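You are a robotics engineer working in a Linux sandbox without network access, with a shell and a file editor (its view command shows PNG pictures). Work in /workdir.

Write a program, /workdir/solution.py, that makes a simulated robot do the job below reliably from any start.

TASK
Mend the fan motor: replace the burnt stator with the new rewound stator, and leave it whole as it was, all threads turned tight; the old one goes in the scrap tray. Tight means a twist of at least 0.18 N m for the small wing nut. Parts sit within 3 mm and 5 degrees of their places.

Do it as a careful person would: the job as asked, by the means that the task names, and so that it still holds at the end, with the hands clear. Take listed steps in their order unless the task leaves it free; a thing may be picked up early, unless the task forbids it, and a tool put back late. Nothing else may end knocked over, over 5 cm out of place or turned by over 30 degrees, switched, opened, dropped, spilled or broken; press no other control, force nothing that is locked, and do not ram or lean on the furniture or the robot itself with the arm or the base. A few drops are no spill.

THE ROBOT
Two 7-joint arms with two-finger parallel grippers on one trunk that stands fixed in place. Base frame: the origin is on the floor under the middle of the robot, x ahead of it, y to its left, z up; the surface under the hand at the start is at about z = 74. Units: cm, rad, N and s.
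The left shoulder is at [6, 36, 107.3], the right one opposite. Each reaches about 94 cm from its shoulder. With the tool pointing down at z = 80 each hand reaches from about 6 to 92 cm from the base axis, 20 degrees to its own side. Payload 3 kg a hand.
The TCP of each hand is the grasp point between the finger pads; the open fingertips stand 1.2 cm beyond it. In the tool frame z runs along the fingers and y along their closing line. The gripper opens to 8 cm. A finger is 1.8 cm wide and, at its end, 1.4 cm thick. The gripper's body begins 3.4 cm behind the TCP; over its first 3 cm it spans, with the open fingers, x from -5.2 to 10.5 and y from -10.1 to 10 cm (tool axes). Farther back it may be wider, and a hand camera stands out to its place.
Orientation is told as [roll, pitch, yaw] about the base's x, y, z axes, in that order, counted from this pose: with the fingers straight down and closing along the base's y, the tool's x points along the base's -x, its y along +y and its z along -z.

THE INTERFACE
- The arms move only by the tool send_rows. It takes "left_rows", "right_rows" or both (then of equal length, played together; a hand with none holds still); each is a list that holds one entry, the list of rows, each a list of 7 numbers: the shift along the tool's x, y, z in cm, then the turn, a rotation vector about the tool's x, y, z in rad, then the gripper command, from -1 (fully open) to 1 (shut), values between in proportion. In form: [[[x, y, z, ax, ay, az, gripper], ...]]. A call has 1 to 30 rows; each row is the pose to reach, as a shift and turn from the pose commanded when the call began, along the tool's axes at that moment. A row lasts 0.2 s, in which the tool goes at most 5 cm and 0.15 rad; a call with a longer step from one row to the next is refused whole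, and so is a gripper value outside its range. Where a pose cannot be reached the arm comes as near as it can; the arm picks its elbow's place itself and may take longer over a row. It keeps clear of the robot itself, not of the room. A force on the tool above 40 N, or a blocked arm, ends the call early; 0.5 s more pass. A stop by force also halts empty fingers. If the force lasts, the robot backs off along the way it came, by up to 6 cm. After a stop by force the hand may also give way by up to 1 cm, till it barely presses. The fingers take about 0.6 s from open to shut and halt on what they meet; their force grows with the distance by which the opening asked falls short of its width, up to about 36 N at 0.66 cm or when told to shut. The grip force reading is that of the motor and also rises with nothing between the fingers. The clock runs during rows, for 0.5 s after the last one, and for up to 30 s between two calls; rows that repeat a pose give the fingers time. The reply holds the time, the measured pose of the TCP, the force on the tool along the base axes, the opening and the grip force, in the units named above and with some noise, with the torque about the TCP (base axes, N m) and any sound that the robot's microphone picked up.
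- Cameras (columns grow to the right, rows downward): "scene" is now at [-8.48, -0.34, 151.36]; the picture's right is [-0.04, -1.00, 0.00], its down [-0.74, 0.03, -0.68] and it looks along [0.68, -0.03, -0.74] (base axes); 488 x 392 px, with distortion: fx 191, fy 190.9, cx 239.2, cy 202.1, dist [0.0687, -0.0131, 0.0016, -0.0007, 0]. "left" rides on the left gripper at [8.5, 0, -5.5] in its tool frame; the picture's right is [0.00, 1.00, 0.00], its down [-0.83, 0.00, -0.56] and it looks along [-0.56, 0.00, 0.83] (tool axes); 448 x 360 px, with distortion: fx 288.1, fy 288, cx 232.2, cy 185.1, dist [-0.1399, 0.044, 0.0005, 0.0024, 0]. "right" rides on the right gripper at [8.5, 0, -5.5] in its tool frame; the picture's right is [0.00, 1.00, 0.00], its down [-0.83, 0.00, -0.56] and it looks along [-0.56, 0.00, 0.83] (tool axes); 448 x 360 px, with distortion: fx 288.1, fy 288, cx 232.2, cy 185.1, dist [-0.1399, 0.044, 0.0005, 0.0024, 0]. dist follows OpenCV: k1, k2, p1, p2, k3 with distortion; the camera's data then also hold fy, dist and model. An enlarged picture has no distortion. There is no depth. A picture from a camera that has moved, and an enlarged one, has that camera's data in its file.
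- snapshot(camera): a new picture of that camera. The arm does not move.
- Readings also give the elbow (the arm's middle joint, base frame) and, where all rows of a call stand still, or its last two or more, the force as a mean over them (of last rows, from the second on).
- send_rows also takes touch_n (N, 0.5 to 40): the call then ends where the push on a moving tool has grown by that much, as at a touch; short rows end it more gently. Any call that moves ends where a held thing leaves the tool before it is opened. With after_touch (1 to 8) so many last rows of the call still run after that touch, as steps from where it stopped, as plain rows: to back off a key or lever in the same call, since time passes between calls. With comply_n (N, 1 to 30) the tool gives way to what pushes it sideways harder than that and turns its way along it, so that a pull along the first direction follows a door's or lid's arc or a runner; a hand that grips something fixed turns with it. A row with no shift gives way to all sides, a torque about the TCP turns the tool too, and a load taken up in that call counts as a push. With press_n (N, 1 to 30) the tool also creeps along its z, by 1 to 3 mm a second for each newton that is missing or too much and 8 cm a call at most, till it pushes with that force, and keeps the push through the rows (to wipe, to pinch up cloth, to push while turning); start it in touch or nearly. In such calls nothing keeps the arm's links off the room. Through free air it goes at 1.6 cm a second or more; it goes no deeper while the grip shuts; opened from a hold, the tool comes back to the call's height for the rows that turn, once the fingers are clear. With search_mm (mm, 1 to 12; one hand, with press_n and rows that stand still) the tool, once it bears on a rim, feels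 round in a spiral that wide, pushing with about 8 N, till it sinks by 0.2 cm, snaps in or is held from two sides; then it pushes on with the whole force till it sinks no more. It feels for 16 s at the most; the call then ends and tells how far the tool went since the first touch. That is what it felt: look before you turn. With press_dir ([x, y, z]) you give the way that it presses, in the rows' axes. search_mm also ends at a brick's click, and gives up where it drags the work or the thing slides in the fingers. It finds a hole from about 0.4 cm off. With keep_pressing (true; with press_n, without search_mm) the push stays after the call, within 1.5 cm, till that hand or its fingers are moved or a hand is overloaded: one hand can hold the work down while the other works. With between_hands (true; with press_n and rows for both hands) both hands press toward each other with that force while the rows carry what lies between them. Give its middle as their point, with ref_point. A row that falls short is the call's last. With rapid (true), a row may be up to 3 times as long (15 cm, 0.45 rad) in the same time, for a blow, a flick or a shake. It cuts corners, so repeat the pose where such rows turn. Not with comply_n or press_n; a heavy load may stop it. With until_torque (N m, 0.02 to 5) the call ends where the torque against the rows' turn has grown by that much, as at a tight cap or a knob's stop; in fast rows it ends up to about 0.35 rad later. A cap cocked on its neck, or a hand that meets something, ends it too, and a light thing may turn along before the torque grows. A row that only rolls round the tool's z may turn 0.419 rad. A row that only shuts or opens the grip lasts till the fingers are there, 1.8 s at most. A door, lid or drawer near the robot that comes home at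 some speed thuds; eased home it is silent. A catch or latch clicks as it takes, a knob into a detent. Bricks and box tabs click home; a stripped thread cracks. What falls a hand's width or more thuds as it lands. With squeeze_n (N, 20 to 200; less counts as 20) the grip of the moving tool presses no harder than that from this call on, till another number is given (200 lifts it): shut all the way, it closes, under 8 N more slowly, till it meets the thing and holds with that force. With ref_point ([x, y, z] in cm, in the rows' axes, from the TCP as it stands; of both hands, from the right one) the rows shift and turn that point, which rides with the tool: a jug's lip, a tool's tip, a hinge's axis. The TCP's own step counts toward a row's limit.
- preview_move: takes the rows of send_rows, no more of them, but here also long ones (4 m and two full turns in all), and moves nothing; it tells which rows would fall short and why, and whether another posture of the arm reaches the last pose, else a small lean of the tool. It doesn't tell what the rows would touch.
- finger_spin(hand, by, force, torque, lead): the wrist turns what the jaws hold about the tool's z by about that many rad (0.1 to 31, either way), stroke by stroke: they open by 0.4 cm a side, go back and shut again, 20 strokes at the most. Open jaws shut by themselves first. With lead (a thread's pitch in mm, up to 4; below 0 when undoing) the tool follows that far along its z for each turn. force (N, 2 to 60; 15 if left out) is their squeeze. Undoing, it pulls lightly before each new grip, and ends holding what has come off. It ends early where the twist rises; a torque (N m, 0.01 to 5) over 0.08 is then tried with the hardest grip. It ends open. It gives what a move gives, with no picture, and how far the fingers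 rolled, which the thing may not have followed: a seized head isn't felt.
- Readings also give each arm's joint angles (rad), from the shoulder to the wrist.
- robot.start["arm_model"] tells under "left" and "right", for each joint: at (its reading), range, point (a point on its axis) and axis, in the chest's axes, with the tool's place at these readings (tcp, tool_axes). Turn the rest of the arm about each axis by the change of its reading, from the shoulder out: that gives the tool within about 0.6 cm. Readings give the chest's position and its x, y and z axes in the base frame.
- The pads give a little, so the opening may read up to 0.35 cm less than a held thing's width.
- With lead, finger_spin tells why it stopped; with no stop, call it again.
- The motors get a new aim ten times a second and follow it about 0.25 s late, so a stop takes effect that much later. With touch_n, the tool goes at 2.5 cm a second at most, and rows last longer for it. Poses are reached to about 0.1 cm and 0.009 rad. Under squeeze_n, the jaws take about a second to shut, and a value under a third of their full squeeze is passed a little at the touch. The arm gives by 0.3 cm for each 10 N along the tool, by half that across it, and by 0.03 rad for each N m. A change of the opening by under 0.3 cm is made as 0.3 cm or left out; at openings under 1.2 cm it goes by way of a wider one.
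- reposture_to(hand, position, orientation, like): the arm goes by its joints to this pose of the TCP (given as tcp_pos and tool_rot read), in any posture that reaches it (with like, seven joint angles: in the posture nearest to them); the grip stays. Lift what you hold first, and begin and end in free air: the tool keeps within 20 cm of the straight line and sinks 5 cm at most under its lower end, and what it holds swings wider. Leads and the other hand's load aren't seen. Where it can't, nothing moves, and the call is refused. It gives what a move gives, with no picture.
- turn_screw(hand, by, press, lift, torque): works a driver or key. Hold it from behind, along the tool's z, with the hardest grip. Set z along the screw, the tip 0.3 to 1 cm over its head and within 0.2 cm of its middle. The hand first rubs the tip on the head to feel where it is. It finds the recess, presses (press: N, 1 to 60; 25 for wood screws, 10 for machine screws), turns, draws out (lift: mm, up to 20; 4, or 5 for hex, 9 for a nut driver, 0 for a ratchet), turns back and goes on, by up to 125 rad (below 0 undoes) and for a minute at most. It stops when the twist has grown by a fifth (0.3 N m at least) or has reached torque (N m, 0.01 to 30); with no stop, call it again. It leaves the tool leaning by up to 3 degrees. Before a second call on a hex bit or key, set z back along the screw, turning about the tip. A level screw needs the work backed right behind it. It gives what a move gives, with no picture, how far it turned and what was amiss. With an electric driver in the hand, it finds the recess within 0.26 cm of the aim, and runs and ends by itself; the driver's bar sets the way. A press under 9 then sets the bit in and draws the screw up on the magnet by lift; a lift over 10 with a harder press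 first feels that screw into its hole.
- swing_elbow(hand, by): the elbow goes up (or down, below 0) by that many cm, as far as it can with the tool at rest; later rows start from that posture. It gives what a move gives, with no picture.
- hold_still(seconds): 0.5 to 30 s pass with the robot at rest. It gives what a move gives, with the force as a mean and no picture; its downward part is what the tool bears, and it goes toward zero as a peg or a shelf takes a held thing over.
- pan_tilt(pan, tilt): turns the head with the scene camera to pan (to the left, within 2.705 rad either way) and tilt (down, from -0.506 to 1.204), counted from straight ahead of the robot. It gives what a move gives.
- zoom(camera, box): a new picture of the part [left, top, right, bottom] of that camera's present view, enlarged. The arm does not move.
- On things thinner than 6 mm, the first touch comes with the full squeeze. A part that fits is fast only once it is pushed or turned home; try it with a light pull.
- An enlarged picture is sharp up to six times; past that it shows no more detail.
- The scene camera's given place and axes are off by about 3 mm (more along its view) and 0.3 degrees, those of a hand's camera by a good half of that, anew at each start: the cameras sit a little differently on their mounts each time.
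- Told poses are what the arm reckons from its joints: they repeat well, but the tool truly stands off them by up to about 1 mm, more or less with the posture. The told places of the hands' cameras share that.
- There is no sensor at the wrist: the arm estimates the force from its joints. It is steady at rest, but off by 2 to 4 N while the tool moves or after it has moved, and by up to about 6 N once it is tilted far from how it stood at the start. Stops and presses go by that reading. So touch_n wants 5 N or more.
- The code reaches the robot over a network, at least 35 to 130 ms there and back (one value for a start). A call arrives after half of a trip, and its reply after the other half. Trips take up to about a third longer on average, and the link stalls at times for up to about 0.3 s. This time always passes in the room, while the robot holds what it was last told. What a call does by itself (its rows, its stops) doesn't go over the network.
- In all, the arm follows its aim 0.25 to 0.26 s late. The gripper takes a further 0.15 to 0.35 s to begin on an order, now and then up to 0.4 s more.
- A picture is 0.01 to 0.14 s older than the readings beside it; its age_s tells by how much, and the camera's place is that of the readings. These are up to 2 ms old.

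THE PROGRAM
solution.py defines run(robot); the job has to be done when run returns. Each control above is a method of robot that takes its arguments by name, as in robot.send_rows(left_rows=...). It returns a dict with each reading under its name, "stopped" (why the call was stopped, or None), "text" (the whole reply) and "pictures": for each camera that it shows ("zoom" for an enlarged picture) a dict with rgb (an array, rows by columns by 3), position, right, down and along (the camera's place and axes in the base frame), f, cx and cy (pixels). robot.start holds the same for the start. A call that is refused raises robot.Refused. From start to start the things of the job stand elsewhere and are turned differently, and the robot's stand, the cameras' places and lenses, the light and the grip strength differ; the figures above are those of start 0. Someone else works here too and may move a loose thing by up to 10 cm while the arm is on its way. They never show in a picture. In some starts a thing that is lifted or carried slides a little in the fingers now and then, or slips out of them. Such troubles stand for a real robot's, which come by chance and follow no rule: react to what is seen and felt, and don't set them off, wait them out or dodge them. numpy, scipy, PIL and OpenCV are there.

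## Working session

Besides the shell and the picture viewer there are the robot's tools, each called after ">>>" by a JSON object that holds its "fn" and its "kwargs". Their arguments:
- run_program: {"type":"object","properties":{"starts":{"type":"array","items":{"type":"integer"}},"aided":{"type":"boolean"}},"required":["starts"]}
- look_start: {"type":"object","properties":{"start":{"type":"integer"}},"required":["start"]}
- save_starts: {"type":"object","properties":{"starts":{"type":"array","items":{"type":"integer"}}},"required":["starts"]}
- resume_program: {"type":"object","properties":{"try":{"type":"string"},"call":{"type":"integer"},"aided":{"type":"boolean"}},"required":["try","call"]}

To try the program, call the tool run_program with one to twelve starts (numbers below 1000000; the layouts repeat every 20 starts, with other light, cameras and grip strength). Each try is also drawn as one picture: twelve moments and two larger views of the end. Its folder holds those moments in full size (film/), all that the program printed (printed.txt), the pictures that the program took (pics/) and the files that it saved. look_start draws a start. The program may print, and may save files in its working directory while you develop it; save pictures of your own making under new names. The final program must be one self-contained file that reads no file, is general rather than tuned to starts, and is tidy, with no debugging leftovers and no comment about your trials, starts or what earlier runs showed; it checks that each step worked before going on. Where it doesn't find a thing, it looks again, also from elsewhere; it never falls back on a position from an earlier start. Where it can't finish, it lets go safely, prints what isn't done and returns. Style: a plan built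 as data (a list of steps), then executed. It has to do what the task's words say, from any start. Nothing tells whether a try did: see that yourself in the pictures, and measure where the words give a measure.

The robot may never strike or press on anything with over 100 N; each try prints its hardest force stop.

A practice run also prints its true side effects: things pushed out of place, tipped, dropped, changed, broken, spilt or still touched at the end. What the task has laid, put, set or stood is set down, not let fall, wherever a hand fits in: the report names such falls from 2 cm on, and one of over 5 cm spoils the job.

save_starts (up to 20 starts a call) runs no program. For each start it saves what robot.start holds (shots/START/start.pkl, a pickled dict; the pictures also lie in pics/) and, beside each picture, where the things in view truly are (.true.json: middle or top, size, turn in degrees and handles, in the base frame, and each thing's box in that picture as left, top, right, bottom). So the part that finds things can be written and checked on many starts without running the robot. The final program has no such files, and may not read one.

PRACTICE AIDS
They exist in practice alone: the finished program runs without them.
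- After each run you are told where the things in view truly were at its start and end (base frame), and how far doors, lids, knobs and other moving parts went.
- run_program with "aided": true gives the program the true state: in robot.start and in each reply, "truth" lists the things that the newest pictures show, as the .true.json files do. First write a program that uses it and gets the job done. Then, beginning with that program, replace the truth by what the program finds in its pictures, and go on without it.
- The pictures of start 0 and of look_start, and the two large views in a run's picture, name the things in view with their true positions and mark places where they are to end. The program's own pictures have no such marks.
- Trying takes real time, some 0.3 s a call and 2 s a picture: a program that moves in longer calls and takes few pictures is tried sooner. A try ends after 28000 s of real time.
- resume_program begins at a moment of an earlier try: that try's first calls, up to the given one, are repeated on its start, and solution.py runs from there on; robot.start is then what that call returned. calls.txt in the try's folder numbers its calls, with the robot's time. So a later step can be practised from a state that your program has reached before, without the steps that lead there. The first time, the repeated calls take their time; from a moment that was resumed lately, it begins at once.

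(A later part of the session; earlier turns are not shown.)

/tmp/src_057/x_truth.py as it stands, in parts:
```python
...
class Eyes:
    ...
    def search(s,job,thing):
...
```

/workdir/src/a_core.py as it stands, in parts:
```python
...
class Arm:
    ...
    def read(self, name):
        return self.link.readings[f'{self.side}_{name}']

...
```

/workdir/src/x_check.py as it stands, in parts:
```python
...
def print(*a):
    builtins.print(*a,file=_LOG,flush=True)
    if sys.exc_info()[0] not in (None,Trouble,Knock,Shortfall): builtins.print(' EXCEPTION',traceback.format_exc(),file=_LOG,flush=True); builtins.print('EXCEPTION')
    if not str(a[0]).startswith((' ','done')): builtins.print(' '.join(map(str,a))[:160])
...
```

View /workdir/runs/061_start132/film.png

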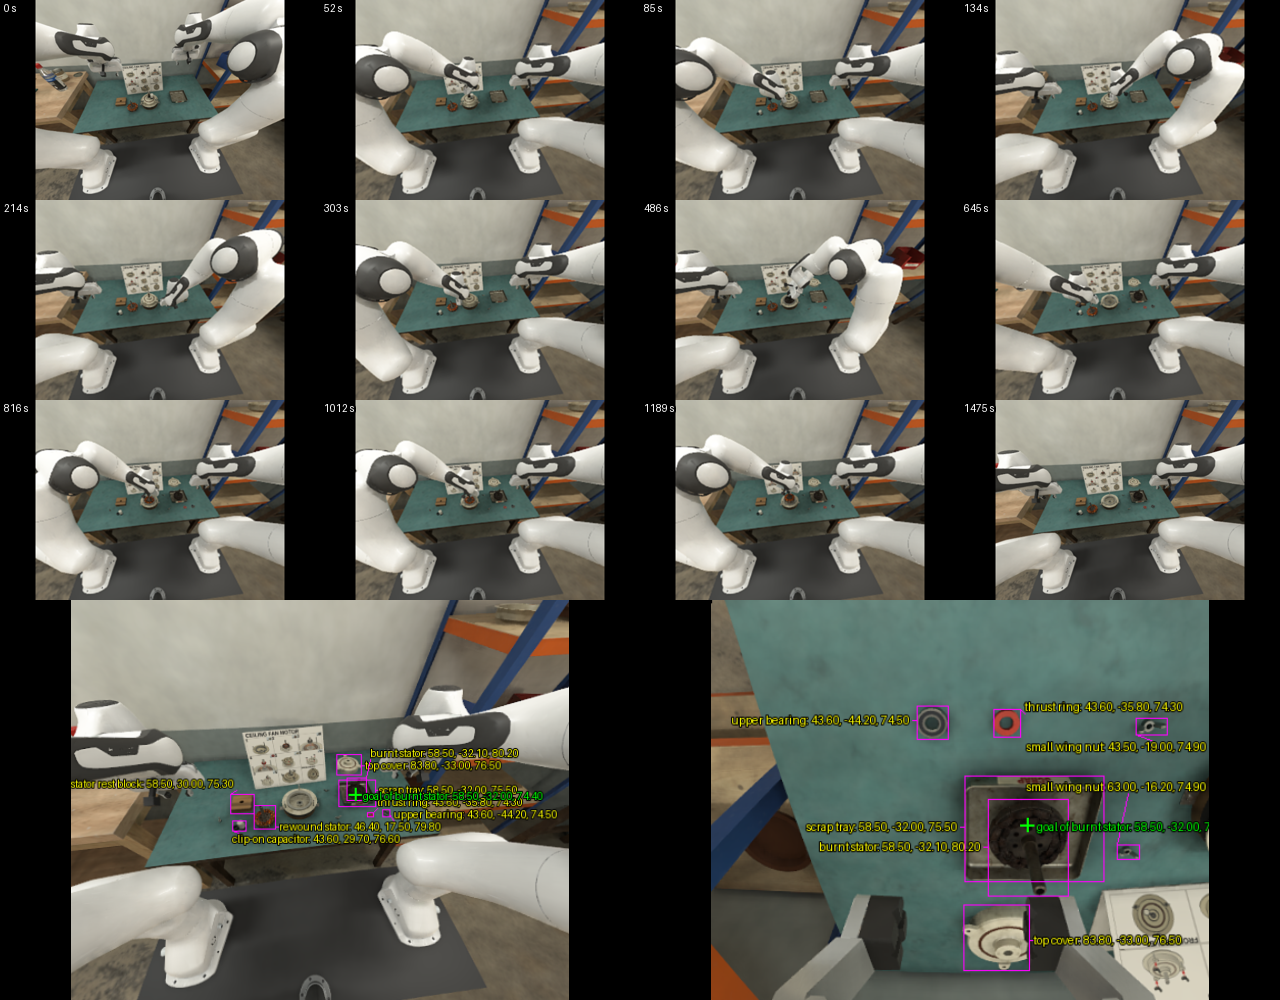

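```bash
cd /workdir; grep -h "^   table" runs/0{3[5-9],4,5,6}*/log.txt 2>/dev/null | awk '{printf "%.2f\n",$2-74}' | sort -n | tr '\n' ' '; echo; sed -n 1,45p runs/061_start132/log.txt | cut -c1-190
```

```text
-0.24 -0.14 -0.09 -0.07 -0.07 -0.07 -0.06 -0.06 -0.06 -0.06 -0.06 -0.06 -0.05 -0.05 -0.05 -0.05 -0.05 -0.04 -0.04 -0.04 -0.04 -0.04 -0.03 -0.03 -0.03 -0.03 -0.03 -0.03 -0.03 -0.03 -0.03 -0.03 -0.03 -0.02 -0.02 -0.02 -0.02 -0.02 -0.02 -0.01 -0.01 -0.01 -0.01 -0.01 -0.01 -0.01 -0.01 -0.01 -0.01 -0.00 -0.00 0.00 0.00 0.00 0.00 0.00 0.00 0.01 0.01 0.01 0.01 0.01 0.01 0.01 0.01 0.01 0.01 0.01 0.01 0.01 0.02 0.02 0.02 0.02 0.02 0.02 0.02 0.02 0.02 0.02 0.02 0.03 0.03 0.03 0.03 0.03 0.03 0.03 0.03 0.03 0.03 0.03 0.03 0.04 0.04 0.04 0.04 0.04 0.04 0.04 0.04 0.05 0.05 0.05 0.05 0.06 0.06 0.06 0.06 0.06 0.06 0.06 0.06 0.07 0.07 0.08 0.10 
   calibrate left 0.78 [ 0.02  0.02 -0.03]
   calibrate right 0.79 [ 0.17 -0.18 -0.14]
      HOME left [-0.02 -0.62 -0.09  2.74 -0.06  1.02 -0.07]
      HOME right [-0.04 -0.62 -0.08  2.74 -0.05  1.02 -0.07]
done: 0 prepare t=8.2 calls=6
   #3 8.2 s spot leaflet NONE 0.40 p=[45.24 13.85 74.04] yaw -178 tilt 0.6 d=[-11.97  14.05   0.04] 0.4s
   #4 8.2 s spot leaflet NONE 0.42 p=[45.29 13.18 74.  ] yaw -177 tilt 0.6 d=[-13.92 -17.43   0.  ] 0.4s
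   #5 8.2 s spot leaflet ok 0.89 p=[71.58  3.78 74.78] yaw 2 tilt 0.9 d=[-13.63  -3.62   0.78] 0.5s
done: 1 discover leaflet t=8.2 calls=10
   #7 8.2 s spot cover ok 0.51 p=[53.98 -0.09 79.3 ] yaw 120 tilt 0.8 d=[1.24 0.15 0.1 ] 0.7s ERR [-0.92  0.72  0.09] yaw -0.0 truetilt 0 BAD
   #8 8.2 s spot cover ok 0.49 p=[53.92 -0.1  79.36] yaw 120 tilt 0.8 d=[-10.01  -0.23   0.16] 0.7s ERR [-0.97  0.72  0.15] yaw -0.0 truetilt 0 BAD
   #9 8.2 s spot cover NONE 0.26 p=[44.47 15.59 79.41] yaw 37 tilt 10.5 d=[-3.42 -1.32  0.21] 0.7s ERR [-9.66 16.11  0.31] yaw 36.7 truetilt 0 BAD
   #10 8.2 s spot cover NONE 0.22 p=[52.02 26.79 79.2 ] yaw 10 tilt 0.9 d=[-2.58 -1.69 -0.  ] 0.8s ERR [-1.42 26.94 -0.02] yaw 10.2 truetilt 0 BAD
   #11 8.2 s spot cover NONE 0.25 p=[ 55.36 -31.02  79.4 ] yaw 72 tilt 7.0 d=[0.01 0.19 0.2 ] 0.8s ERR [  1.52 -30.02   0.11] yaw -47.7 truetilt 0 BAD
   #12 8.2 s spot cover NONE 0.22 p=[ 84.29 -50.51  80.03] yaw 58 tilt 12.4 d=[10.29  3.08  0.83] 0.7s ERR [ 30.91 -49.71   0.67] yaw 57.8 truetilt 0 BAD
   #13 8.2 s spot cover NONE 0.22 p=[81.26 60.82 79.17] yaw 81 tilt 7.2 d=[ 8.37  6.24 -0.03] 0.7s ERR [26.94 62.04 -0.16] yaw -38.8 truetilt 0 BAD
   #14 20.2 r measure cover ok 0.60 p=[53.56 -0.02 78.96] yaw -0 tilt 0.2 d=[-0.42  0.08 -0.24] 0.2s w=7.99 ERR [ 0.08 -0.02 -0.24] yaw -0.1 truetilt 0
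   #15 20.2 r measure capacitor NONE 0.32 p=[53.5  -0.11 84.25] yaw 2 tilt 2.1 d=[-0.06 -0.09  0.29] 0.2s w=7.99 ERR [2.64 1.54 0.06] yaw 121.8 truetilt 2 BAD
   #16 20.2 r measure capacitor NONE 0.26 p=[53.52 -0.07 84.15] yaw 13 tilt 1.2 d=[-0.03 -0.06  0.2 ] 0.2s w=7.99 ERR [ 2.57  1.88 -0.01] yaw 133.5 truetilt 2 BAD
   #17 20.2 r measure capacitor NONE 0.26 p=[53.56 -0.02 84.06] yaw 67 tilt 1.7 d=[0.  0.  0.1] 0.2s w=7.99 ERR [ 1.56  3.05 -0.09] yaw -173.2 truetilt 2 BAD
   #18 20.2 r measure capacitor NONE 0.25 p=[53.52 -0.06 84.23] yaw 101 tilt 1.7 d=[-0.03 -0.05  0.27] 0.2s w=7.99 ERR [0.55 3.19 0.01] yaw -139.0 truetilt 2 BAD
   #19 20.2 r measure capacitor NONE 0.33 p=[53.51 -0.1  84.37] yaw 109 tilt 2.4 d=[-0.04 -0.08  0.41] 0.2s w=7.99 ERR [0.33 3.14 0.12] yaw -131.2 truetilt 2 BAD
   #20 20.2 r measure capacitor NONE 0.28 p=[53.52 -0.07 84.22] yaw 152 tilt 1.6 d=[-0.03 -0.06  0.26] 0.2s w=7.99 ERR [-0.64  2.29  0.  ] yaw -87.5 truetilt 2 BAD
   #21 20.2 r measure capacitor NONE 0.33 p=[53.46  0.01 84.14] yaw -173 tilt 1.8 d=[-0.1   0.03  0.19] 0.2s w=7.99 ERR [-0.79  1.25 -0.  ] yaw -53.3 truetilt 2 BAD
   #22 20.2 r measure capacitor ok 0.60 p=[54.22 -0.7  84.17] yaw -139 tilt 1.1 d=[ 0.66 -0.68  0.22] 0.2s w=7.99 ERR [ 0.33 -0.34 -0.  ] yaw -18.6 truetilt 2 BAD
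   #23 20.2 r measure capacitor ok 0.78 p=[53.47 -0.08 84.24] yaw -120 tilt 0.3 d=[-0.08 -0.06  0.28] 0.2s w=7.99 ERR [ 0.   -0.06  0.06] yaw -0.4 truetilt 2
   #24 20.2 r measure capacitor ok 0.53 p=[52.31  0.31 83.99] yaw -97 tilt 1.1 d=[-1.25  0.32  0.03] 0.2s w=7.99 ERR [-0.51  0.1  -0.18] yaw 22.7 truetilt 2 BAD
   #25 20.2 r measure capacitor NONE 0.40 p=[53.52 -0.06 84.22] yaw -64 tilt 1.4 d=[-0.03 -0.04  0.26] 0.1s w=7.99 ERR [ 1.65 -0.05  0.09] yaw 56.2 truetilt 2 BAD
   #26 20.2 r measure capacitor NONE 0.24 p=[53.32 -0.7  83.92] yaw -47 tilt 0.4 d=[-0.24 -0.68 -0.04] 0.2s w=7.99 ERR [ 1.88 -0.45 -0.25] yaw 73.4 truetilt 2 BAD
done: 2 survey motor t=20.2 calls=33
      HOME right [-0.03 -0.62 -0.08  2.74 -0.05  1.03 -0.07]
   #28 27.9 s spot tray NONE 0.38 p=[59.01 15.46 73.75] yaw 96 tilt 0.4 d=[ 7.01 -2.74 -0.01] 0.4s ERR [ 0.51 47.45 -0.25] yaw -84.4 truetilt 0 BAD
   #29 27.9 s spot tray NONE 0.35 p=[59.94 26.6  73.78] yaw 180 tilt 0.2 d=[-0.06 -4.4   0.02] 0.3s ERR [ 1.43 58.6  -0.22] yaw -0.5 truetilt 0 BAD
   #30 27.9 s spot tray ok 0.73 p=[ 59.24 -32.28  74.03] yaw 180 tilt 0.4 d=[-0.76  1.12  0.27] 0.3s ERR [ 0.74 -0.28  0.03] yaw -0.3 truetilt 0 BAD
   #31 27.9 s spot tray NONE 0.34 p=[ 81.45 -60.48  73.68] yaw 0 tilt 0.4 d=[ 1.46 -2.69 -0.08] 0.3s ERR [ 22.94 -28.48  -0.32] yaw 0.3 truetilt 0 BAD
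   #32 27.9 s spot tray NONE 0.34 p=[64.56 55.18 73.5 ] yaw 90 tilt 0.2 d=[-15.04  -3.82  -0.26] 0.3s ERR [ 6.06 87.18 -0.5 ] yaw -89.6 truetilt 0 BAD
   #34 27.9 s spot stator ok 0.79 p=[48.86 17.18 74.65] yaw 45 tilt 0.6 d=[-2.36 -0.78 -0.1 ] 0.6s ERR [-0.1  -0.21  0.68] yaw 0.0 truetilt 0 BAD
   #35 35.1 r measure tray ok 0.83 p=[ 58.47 -32.08  73.93] yaw -0 tilt 0.0 d=[-0.77  0.2   0.18] 0.2s w=7.99 ERR [-0.03 -0.08 -0.07] yaw -0.2 truetilt 0
      HOME right [-0.04 -0.62 -0.08  2.74 -0.05  1.02 -0.08]
   #36 42.3 l measure stator ok 0.85 p=[48.94 17.27 74.19] yaw -15 tilt 0.3 d=[ 0.07  0.09 -0.57] 0.2s w=7.99 ERR [ 0.02 -0.1   0.22] yaw 0.0 truetilt 0
      HOME left [-0.02 -0.62 -0.09  2.74 -0.07  1.02 -0.07]
done: 3 survey bench t=45.9 calls=51
   table 73.75669412785491 {'leaflet': (72, 4, 2), 'tray': (58, -32, 0), 'rewound stator': (49, 17, -15), 'lump 0': (60, 31, 0), 'lump 1': (80, -58, 0), 'lump 2': (80, 59, 0), 'lump 3': (84,
   choose capacitor left yaw -120 -> [-9.96 31.42 73.76] yaw -90 0.1s
   #38 52.0 l measure capacitor ok 0.81 p=[53.48  0.   84.22] yaw -120 tilt 0.8 d=[ 0.01  0.08 -0.02] 0.2s w=4.59 ERR [0.03 0.01 0.04] yaw 0.2 truetilt 2
```

```bash
cd /workdir; python - <<'EOF'
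import re,glob,numpy as np
rows=[]
for f in sorted(glob.glob('runs/06[01]*/log.txt')+glob.glob('runs/05[456]*/log.txt')):
    s=open(f).read()
    m=re.search(r'   table ([\d.]+)',s)
    if not m: continue
    T=float(m.group(1))-74
    cov=[];hou=[]
    step=-1
    for l in s.splitlines():
        if l.startswith('done:'): step=int(l.split()[1])
        m=re.search(r'measure (cover|housing) ok \S+ p=\[\s*(\S+)\s+(\S+)\s+(\S+?)\s*\]',l)
        if m:
            z=float(m.group(4))
            if m.group(1)=='housing': hou.append(z-74)
            elif 5<=step<=10 and abs(z-79.2)<0.6: cov.append(z-79.2)
    print(f[5:17],f'T {T:+.2f} cover',np.round(cov,2),f'mean {np.mean(cov):+.2f}' if cov else '','housing',np.round(hou[:5],2))
EOF
```

```text
054_start102 T +0.05 cover [ 0.1   0.12  0.01 -0.02 -0.01  0.08  0.05  0.1   0.09] mean +0.06 housing [ 0.11  0.09  0.04 -0.01 -0.06]
054_start106 T +0.01 cover [ 0.06  0.06  0.03  0.03  0.04 -0.02  0.    0.05  0.03] mean +0.03 housing [ 0.06 -0.01  0.    0.09  0.15]
054_start107 T +0.01 cover [0.01 0.03 0.1  0.07 0.08 0.02 0.03 0.04 0.02] mean +0.04 housing [0.06 0.03 0.06 0.08 0.08]
055_start106 T -0.02 cover [0.09 0.04 0.03] mean +0.05 housing []
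055_start63/ T +0.02 cover [0.13 0.12 0.11] mean +0.12 housing []
055_start68/ T -0.01 cover [0.02 0.02 0.01] mean +0.02 housing []
055_start75/ T +0.04 cover [0.04 0.01 0.02] mean +0.02 housing []
056_start106 T -0.03 cover [0.02 0.07 0.03] mean +0.04 housing []
056_start63/ T +0.01 cover [0.11 0.09 0.1 ] mean +0.10 housing []
056_start68/ T +0.01 cover [0.   0.01 0.01] mean +0.01 housing []
056_start75/ T +0.03 cover [0.05 0.03 0.  ] mean +0.03 housing []
060_start112 T +0.02 cover [0.08 0.12 0.05 0.03 0.05 0.07 0.07 0.08 0.08] mean +0.07 housing [0.08 0.04 0.09 0.19 0.06]
060_start113 T +0.01 cover [ 0.04  0.01  0.02  0.    0.03 -0.03 -0.03  0.    0.02] mean +0.01 housing [ 0.04 -0.04  0.    0.08  0.13]
060_start117 T -0.05 cover [ 0.02 -0.05 -0.04 -0.06 -0.06 -0.07 -0.03  0.04  0.03] mean -0.02 housing [ 0.01  0.   -0.02  0.06 -0.05]
060_start123 T +0.06 cover [0.06 0.11 0.1  0.1  0.1  0.16 0.06 0.07 0.04] mean +0.09 housing [0.09 0.03 0.08 0.21 0.09]
061_start124 T +0.07 cover [0.06 0.03 0.06 0.01 0.03 0.15 0.04 0.04 0.05] mean +0.05 housing [ 0.08  0.07  0.21  0.26 -0.01]
061_start125 T -0.05 cover [ 0.03  0.02 -0.01  0.03 -0.03  0.01  0.    0.05  0.06] mean +0.02 housing [ 0.02  0.03  0.   -0.01  0.09]
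061_start126 T +0.03 cover [ 0.06 -0.07 -0.06 -0.05 -0.05 -0.07 -0.07  0.06  0.07] mean -0.02 housing [-0.04  0.04  0.1  -0.06 -0.12]
061_start127 T +0.01 cover [0.02 0.02 0.08 0.05 0.07 0.02 0.02 0.   0.01] mean +0.03 housing [ 0.05  0.01  0.   -0.01  0.13]
061_start128 T -0.05 cover [-0.05 -0.07  0.08  0.04  0.08 -0.02 -0.02 -0.05 -0.04] mean -0.01 housing [-0.04 -0.08  0.    0.07  0.  ]
061_start129 T +0.01 cover [ 0.04 -0.04  0.07  0.02  0.02 -0.03 -0.02  0.05  0.03] mean +0.02 housing [ 0.02  0.    0.09 -0.05 -0.01]
061_start130 T -0.05 cover [-0.04 -0.03  0.   -0.04 -0.03  0.    0.02 -0.03 -0.06] mean -0.02 housing [-0.02  0.01 -0.07 -0.13 -0.05]
061_start131 T -0.02 cover [ 0.01  0.01 -0.08 -0.1  -0.08  0.02  0.    0.02 -0.01] mean -0.02 housing [ 0.07  0.01  0.07 -0.11 -0.1 ]
061_start132 T -0.24 cover [ 0.02  0.    0.   -0.02  0.    0.01  0.01 -0.02 -0.01] mean -0.00 housing [0.   0.04 0.   0.01 0.01]
061_start133 T +0.00 cover [ 0.03  0.    0.   -0.02 -0.01 -0.01 -0.01  0.02  0.05] mean +0.01 housing [ 0.07 -0.01 -0.04 -0.04  0.11]
061_start134 T -0.02 cover [-0.01 -0.03  0.   -0.05  0.    0.    0.02  0.   -0.02] mean -0.01 housing [ 0.04 -0.03  0.02  0.15  0.04]
061_start135 T +0.05 cover [ 0.02 -0.01  0.05  0.07  0.08  0.02  0.02  0.03  0.03] mean +0.03 housing [ 0.05 -0.02  0.15  0.21  0.04]
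```

```bash
cd /workdir; awk '/done: 13 /,/done: 14 /' runs/061_start134/log.txt | cut -c1-200 | tail -42
```

```text
  SLIDE Fp=[-0.1 -0.3 -4.7] zp=86.97 hold=1.05 w=3.35
   #106 448.6 r measure bearing ok 0.87 p=[58.47 -4.89 85.91] yaw -0 tilt 0.2 d=[-0. -0. -0.] 0.1s w=3.35 ERR [-0.03  0.01  0.04] yaw 0.0 truetilt 0
  SLIDE Fp=[-0.2 -0.3 -0.9] zp=86.97 hold=1.06 w=3.35
   #107 448.6 r measure shaft ok 0.75 p=[58.49 -4.86 77.04] yaw -0 tilt 0.0 d=[0.02 0.14 0.07] 0.0s w=3.35 ERR [-0.01  0.04  0.02] yaw 0.0 truetilt 0
   #108 455.0 r measure bearing ok 0.87 p=[58.44 -4.86 86.32] yaw -0 tilt 0.3 d=[-0.    0.03 -0.  ] 0.1s w=3.35 ERR [-0.06  0.04  0.05] yaw 0.0 truetilt 1
  SLIDE Fp=[-0.6  0.8 -7. ] zp=87.38 hold=1.06 w=3.35
   #109 455.9 r measure bearing ok 0.87 p=[58.46 -4.85 86.33] yaw -0 tilt 0.1 d=[0.   0.   0.01] 0.1s w=3.35 ERR [-0.04  0.05  0.05] yaw 0.0 truetilt 1
  SLIDE Fp=[-0.8  0.2 -4.6] zp=87.38 hold=1.05 w=3.35
   #110 456.8 r measure bearing ok 0.86 p=[58.46 -4.89 86.33] yaw -0 tilt 0.2 d=[-0. -0. -0.] 0.1s w=3.35 ERR [-0.04  0.01  0.05] yaw 0.0 truetilt 1
  SLIDE Fp=[ 0.1  2.3 -0.8] zp=87.38 hold=1.05 w=3.35
   #111 456.8 r measure shaft ok 0.77 p=[58.48 -4.86 77.04] yaw -0 tilt 0.0 d=[0.   0.15 0.06] 0.0s w=3.35 ERR [-0.02  0.04  0.01] yaw 0.0 truetilt 0
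   #112 463.2 r measure bearing ok 0.89 p=[58.47 -4.86 86.88] yaw -0 tilt 0.3 d=[-0.    0.03  0.01] 0.1s w=3.33 ERR [-0.03  0.04  0.03] yaw 0.0 truetilt 1
  SLIDE Fp=[ 1.6  1.2 -5.7] zp=87.92 hold=1.04 w=3.33
   #113 464.1 r measure bearing ok 0.88 p=[58.5  -4.83 86.87] yaw -0 tilt 0.4 d=[ 0.  0. -0.] 0.1s w=3.33 ERR [-0.   -0.03  0.04] yaw 0.0 truetilt 1
  SLIDE Fp=[ 0.4  0.3 -2.5] zp=87.91 hold=1.04 w=3.33
   #114 464.1 r measure shaft ok 0.80 p=[58.52 -4.81 77.05] yaw -0 tilt 0.0 d=[0.05 0.19 0.07] 0.0s w=3.33 ERR [ 0.02 -0.01  0.02] yaw 0.0 truetilt 0
   #115 470.5 r measure bearing ok 0.89 p=[58.43 -4.83 87.42] yaw -0 tilt 0.4 d=[-0.    0.02 -0.01] 0.1s w=3.33 ERR [ 0.03 -0.03  0.04] yaw 0.0 truetilt 1
  SLIDE Fp=[ 0.4  0.3 -8.2] zp=88.47 hold=1.05 w=3.33
   #116 471.5 r measure bearing ok 0.89 p=[58.44 -4.82 87.42] yaw -0 tilt 0.5 d=[ 0.  0. -0.] 0.1s w=3.33 ERR [-0.06 -0.02  0.04] yaw 0.0 truetilt 1
  SLIDE Fp=[ 0.5  0.6 -1.3] zp=88.47 hold=1.05 w=3.33
   #117 471.5 r measure shaft ok 0.82 p=[58.45 -4.79 77.07] yaw -0 tilt 0.0 d=[-0.02  0.21  0.1 ] 0.0s w=3.33 ERR [-0.05  0.01  0.05] yaw 0.0 truetilt 0
   #118 477.9 r measure bearing ok 0.90 p=[58.45 -4.81 87.94] yaw -0 tilt 0.7 d=[-0.    0.03  0.  ] 0.1s w=3.33 ERR [-0.05 -0.01  0.02] yaw 0.0 truetilt 1
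  SLIDE Fp=[ 0.8 -0.2 -7.3] zp=88.99 hold=1.05 w=3.33
   #119 478.8 r measure bearing ok 0.89 p=[58.44 -4.8  87.95] yaw -0 tilt 0.6 d=[ 0.   -0.    0.01] 0.1s w=3.33 ERR [-0.06  0.    0.02] yaw 0.0 truetilt 1
  SLIDE Fp=[ 0.4 -0.1 -5. ] zp=88.99 hold=1.04 w=3.33
   #120 479.7 r measure bearing ok 0.90 p=[58.47 -4.78 87.95] yaw -0 tilt 0.7 d=[ 0. -0. -0.] 0.1s w=3.33 ERR [-0.03  0.02  0.02] yaw 0.0 truetilt 0
  SLIDE Fp=[ 0.  -0.2 -0.9] zp=88.99 hold=1.04 w=3.33
   #121 486.1 r measure bearing ok 0.90 p=[58.47 -4.78 88.51] yaw -0 tilt 0.7 d=[-0.    0.02  0.  ] 0.1s w=3.33 ERR [-0.03  0.02  0.06] yaw 0.0 truetilt 1
  SLIDE Fp=[-0.7  1.  -2.1] zp=89.55 hold=1.04 w=3.33
   #122 492.4 r measure bearing ok 0.89 p=[58.48 -4.77 89.28] yaw -0 tilt 0.7 d=[0.   0.03 0.01] 0.1s w=3.35 ERR [-0.02  0.03  0.03] yaw 0.0 truetilt 1
  SLIDE Fp=[ 1.   0.9 -0.7] zp=90.31 hold=1.03 w=3.35
   choose bearing right yaw -86 -> [-12.07 -28.    73.98] yaw -116 0.2s
   #123 498.4 r measure bearing ok 0.89 p=[ 46.39 -33.03  75.4 ] yaw -30 tilt 3.2 d=[-0.01 -0.   -0.07] 0.1s w=3.35 ERR [-0.01 -0.03 -0.05] yaw 0.0 truetilt 1
      500.9 r [('touch_n', 6)] p=[ 46.27 -33.09  75.52] yaw=-116.5 F=[ 0.4  0.7 -0.9] w=3.35 stopped in row 6 (right hand): the force on the tool passed its limit at 40 N (the reading
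pull off bearing: the right arm stopped: stopped in row 6 (right hand): the force on the tool passed its limit at 40 N (the readings are from
      PREVIEW right hand would fall short: row 4, 5 (row 4: the arm is stretched; short by 0.7 cm and 0.017 rad; no clear posture reaches the last pose from here; i
      PREVIEW right hand would fall short: row 4, 5 (row 4: the arm is stretched; short by 1.1 cm and 0.017 rad; no clear posture reaches the last pose from here; i
   choose bearing right yaw -116 -> [ 27.13 -25.2   73.98] yaw -116 0.2s
   #124 508.8 r measure bearing ok 0.90 p=[ 85.58 -30.16  75.52] yaw -30 tilt 4.1 d=[-0.01  0.   -0.01] 0.1s w=3.35 ERR [-0.02 -0.06 -0.03] yaw 0.0 truetilt 1
      511.5 r [('touch_n', 6)] p=[ 85.59 -30.47  75.52] yaw=-116.5 F=[-1.9  1.  -0.8] w=3.35 stopped in row 7 (right hand): the force on the tool changed by as much as was asked; the 
   #125 514.0 r measure bearing ok 0.90 p=[ 85.54 -30.21  74.  ] yaw -30 tilt 1.2 d=[-0.13  0.04 -0.41] 0.1s w=5.25 ERR [-0.06 -0.01  0.02] yaw 0.0 truetilt 0
done: 14 pull off bearing t=516.0 calls=384
```

```bash
cd /workdir; awk '/done: 32 /,/done: 33 /' runs/061_start130/log.txt | grep -v "NONE" | cut -c1-200 | head -50;  awk '/done: 17 /,/done: 18 /' runs/061_start135/log.txt | cut -c1-200 | head -30
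```

```text
done: 32 tighten third nut t=1247.7 calls=909
      HOME right [ 0.18 -0.64 -0.29  2.73 -0.2   1.04  0.04]
   choose capacitor left yaw -89 -> [ 0.    0.   84.15] yaw -123 0.1s
   #222 1259.1 l measure cover ok 0.82 p=[63.19  9.9  79.18] yaw -4 tilt 0.3 d=[-0.12  0.12  0.03] 0.2s w=4.54 ERR [-0.08  0.13 -0.02] yaw 0.5 truetilt 0
   #223 1259.1 l measure shaft ok 0.78 p=[63.26  9.85 77.06] yaw -4 tilt 0.0 d=[ 0.06 -0.05  0.1 ] 0.0s w=4.54 ERR [-0.04  0.05  0.08] yaw 0.0 truetilt 0
   choose capacitor left yaw -89 -> [ 0.    0.   84.15] yaw -123 0.0s
   #224 1263.7 l measure capacitor ok 0.83 p=[54.75 28.53 73.93] yaw -89 tilt 1.2 d=[-0.03 -0.02 -0.06] 0.2s w=4.54 ERR [-0.13  0.01 -0.04] yaw 0.8 truetilt 0
   #225 1266.3 l measure capacitor ok 0.82 p=[54.76 28.52 73.89] yaw -89 tilt 1.3 d=[ 0.01 -0.01 -0.04] 0.2s w=4.54 ERR [-0.12  0.   -0.09] yaw 0.6 truetilt 0
   #226 1273.8 l measure capacitor ok 0.77 p=[54.82 28.67 77.13] yaw -90 tilt 0.4 d=[0.02 0.08 0.15] 0.4s w=2.66 ERR [-0.1   0.05  0.05] yaw 0.5 truetilt 0
      1275.7 l [] p=[54.77 25.49 85.57] yaw=-89.3 F=[-1.   0.  -0.4] w=1.68 stopped in row 3 (left hand): the held thing left the tool; the commanded pose is now the 
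fit capacitor: the capacitor slipped in the fingers
fit capacitor: the capacitor slipped in the fingers
   #228 1290.6 l spot capacitor ok 0.85 p=[56.78 34.12 74.38] yaw -100 tilt 0.6 d=[-0.02  3.12  0.42] 5.6s w=8.0 ERR [-0.23  0.02  0.4 ] yaw -0.4 truetilt 0 BAD
  FOUND capacitor rel=[-6.42 24.22  0.42] r=25.1 tilt 0 mounted False
   choose capacitor left yaw -100 -> [ 0.    0.   84.15] yaw -123 0.1s
   #229 1309.5 l measure cover ok 0.82 p=[63.19  9.88 79.18] yaw -4 tilt 0.3 d=[ 0.   -0.02  0.03] 0.2s w=8.0 ERR [-0.08  0.11 -0.01] yaw 0.4 truetilt 0
   #230 1309.5 l measure shaft ok 0.77 p=[63.27  9.84 77.07] yaw -4 tilt 0.0 d=[ 0.07 -0.05  0.12] 0.0s w=8.0 ERR [-0.03  0.04  0.09] yaw 0.0 truetilt 0
   choose capacitor left yaw -100 -> [ 0.    0.   84.15] yaw -123 0.0s
   #231 1313.5 l measure capacitor ok 0.84 p=[56.85 34.11 73.86] yaw -100 tilt 2.2 d=[ 0.07 -0.01 -0.52] 0.4s w=4.6 ERR [-0.14  0.01 -0.12] yaw 0.5 truetilt 0
   #232 1316.6 l measure capacitor ok 0.81 p=[56.85 34.15 73.88] yaw -100 tilt 1.2 d=[0.   0.04 0.02] 0.2s w=4.6 ERR [-0.14  0.05 -0.1 ] yaw 0.3 truetilt 0
   #233 1324.9 l measure capacitor ok 0.77 p=[56.88 34.21 77.04] yaw -101 tilt 0.3 d=[0.04 0.05 0.15] 0.4s w=2.66 ERR [-0.05  0.02  0.06] yaw 0.0 truetilt 0
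   #234 1333.5 l measure capacitor ok 0.73 p=[63.32  9.88 89.16] yaw -123 tilt 0.5 d=[-0.   -0.01 -0.01] 0.4s w=2.66 ERR [-0.02  0.04  0.03] yaw -0.1 truetilt 0
   #235 1338.0 l measure capacitor ok 0.74 p=[63.32  9.84 89.1 ] yaw -123 tilt 0.4 d=[ 0.02 -0.01  0.  ] 0.4s w=2.66 ERR [-0.02  0.1   0.07] yaw 0.8 truetilt 0
      1342.4 l [('touch_n', 7)] p=[61.56  7.23 87.46] yaw=-121.7 F=[-0.6  0.6  0.8] w=2.66 stopped in row 15 (left hand): the force on the tool changed by as much as was asked; the 
   #236 1345.0 l measure capacitor ok 0.82 p=[63.29  9.8  84.18] yaw -123 tilt 0.1 d=[-0.01 -0.05 -0.02] 0.2s w=4.57 ERR [-0.05  0.06 -0.02] yaw -0.3 truetilt 1
done: 33 fit capacitor t=1345.0 calls=974
done: 17 push on bearing t=724.9 calls=548
   choose thrust ring right yaw -120 -> [ 0.    0.   82.35] yaw -91 0.1s
   #170 726.2 r measure housing ok 0.81 p=[58.53  0.22 74.21] yaw 0 tilt 0.1 d=[ 0.02 -0.01  0.16] 0.2s w=5.24 ERR [ 0.03 -0.08  0.21] yaw -0.6 truetilt 0
   #171 726.2 r measure shaft ok 0.71 p=[58.54  0.27 77.16] yaw 0 tilt 0.0 d=[0.01 0.05 0.11] 0.0s w=5.24 ERR [ 0.04 -0.03  0.19] yaw 0.0 truetilt 0
   choose thrust ring right yaw -120 -> [ 0.    0.   82.35] yaw -91 0.1s
   #172 732.5 r measure ring ok 0.87 p=[ 49.22 -35.84  73.97] yaw -29 tilt 0.6 d=[-0.01 -0.02 -0.02] 0.0s w=4.83 ERR [ 0.02 -0.04 -0.01] yaw 0.0 truetilt 0
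   #173 735.1 r measure ring NONE 0.11 p=[ 47.76 -36.57  74.02] yaw -29 tilt 0.1 d=[-1.46 -0.73  0.06] 0.0s w=4.83
   #175 735.1 r spot ring ok 0.85 p=[ 44.28 -28.97  73.94] yaw -0 tilt 1.4 d=[ 0.28 -0.37 -0.11] 0.3s w=4.83 ERR [ 0.08 -0.07 -0.04] yaw 0.0 truetilt 0
  FOUND thrust ring rel=[-14.25 -29.19  -0.11] r=32.5 tilt 0 mounted False
fit thrust ring: the thrust ring was not seen under the hand
   choose thrust ring right yaw -110 -> [ 0.    0.   82.35] yaw -80 0.1s
   #176 743.9 r measure housing ok 0.81 p=[58.49  0.27 74.04] yaw 1 tilt 0.3 d=[-0.04  0.05 -0.01] 0.2s w=6.35 ERR [-0.01 -0.03  0.04] yaw -0.4 truetilt 0
   #177 743.9 r measure shaft ok 0.69 p=[58.5   0.26 77.11] yaw 1 tilt 0.0 d=[ 0.01 -0.01  0.06] 0.0s w=6.35 ERR [ 0.   -0.04  0.14] yaw 0.0 truetilt 0
   choose thrust ring right yaw -110 -> [ 0.    0.   82.35] yaw -94 0.1s
   #178 749.7 r measure ring ok 0.87 p=[ 44.26 -29.    73.94] yaw -0 tilt 1.1 d=[-0.01 -0.03  0.01] 0.1s w=4.83 ERR [ 0.06 -0.1  -0.03] yaw 0.0 truetilt 0
   #179 752.2 r measure ring ok 0.87 p=[ 44.24 -28.97  73.98] yaw -0 tilt 0.6 d=[-0.02  0.03  0.04] 0.1s w=4.83 ERR [ 0.04 -0.07  0.01] yaw 0.0 truetilt 0
   #180 758.5 r measure ring ok 0.83 p=[ 44.19 -28.92  76.94] yaw -0 tilt 1.4 d=[-0.01  0.03 -0.01] 0.1s w=2.83 ERR [-0.01 -0.02 -0.09] yaw 0.0 truetilt 0
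   #181 766.7 r measure ring ok 0.71 p=[58.62  0.3  89.28] yaw 16 tilt 1.4 d=[ 0.   -0.    0.01] 0.1s w=2.83 ERR [0.12 0.   0.  ] yaw 0.0 truetilt 0
   #182 768.4 r measure ring ok 0.69 p=[58.48  0.27 89.26] yaw 16 tilt 1.6 d=[ 0.  0. -0.] 0.1s w=2.83 ERR [-0.02 -0.03 -0.01] yaw 0.0 truetilt 0
      773.6 r [('touch_n', 7)] p=[58.53  0.21 83.91] yaw=-94.2 F=[0.  0.1 0.2] w=2.83 stopped in row 21 (right hand): the force on the tool changed by as much as was asked; the
   #183 776.4 r measure ring ok 0.75 p=[58.52  0.23 82.32] yaw 16 tilt 0.4 d=[-0.01 -0.03  0.02] 0.0s w=4.83 ERR [ 0.02 -0.07 -0.  ] yaw 0.0 truetilt 0
done: 18 fit thrust ring t=776.4 calls=593
```

```bash
cd /workdir; wc -l src/*.py; cat dev/build.sh; cat dev/ed.py
```

```text
   310 src/a_core.py
   105 src/b_shapes.py
   462 src/c_vision.py
  1067 src/d_job.py
   162 src/x_check.py
   151 src/x_truth.py
  2257 total
#!/bin/sh
# build.sh final | check ['python line' ...]
cd /workdir
{ cat src/a_core.py; echo; echo; cat src/b_shapes.py; echo; echo; cat src/c_vision.py; echo; echo; cat src/d_job.py; } > solution.py
if [ "$1" = check ]; then cat src/x_check.py >> solution.py; shift; for l in "$@"; do echo "$l" >> solution.py; done; fi
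python -m py_compile solution.py; python -m pyflakes solution.py 2>/dev/null | head
A='/workdir/src/a_core.py'; V='/workdir/src/c_vision.py'; J='/workdir/src/d_job.py'; B='/workdir/src/b_shapes.py'; X='/workdir/src/x_check.py'
def sub(f,a,b):
    s=open(f).read(); assert s.count(a)==1,(f,a,s.count(a)); open(f,'w').write(s.replace(a,b))
def block(f,a,b,new):
    """replace from the start of a up to the start of b"""
    s=open(f).read(); assert s.count(a)==1,(f,a,s.count(a)); i=s.index(a); j=s.index(b,i+1); open(f,'w').write(s[:i]+new+s[j:])
```

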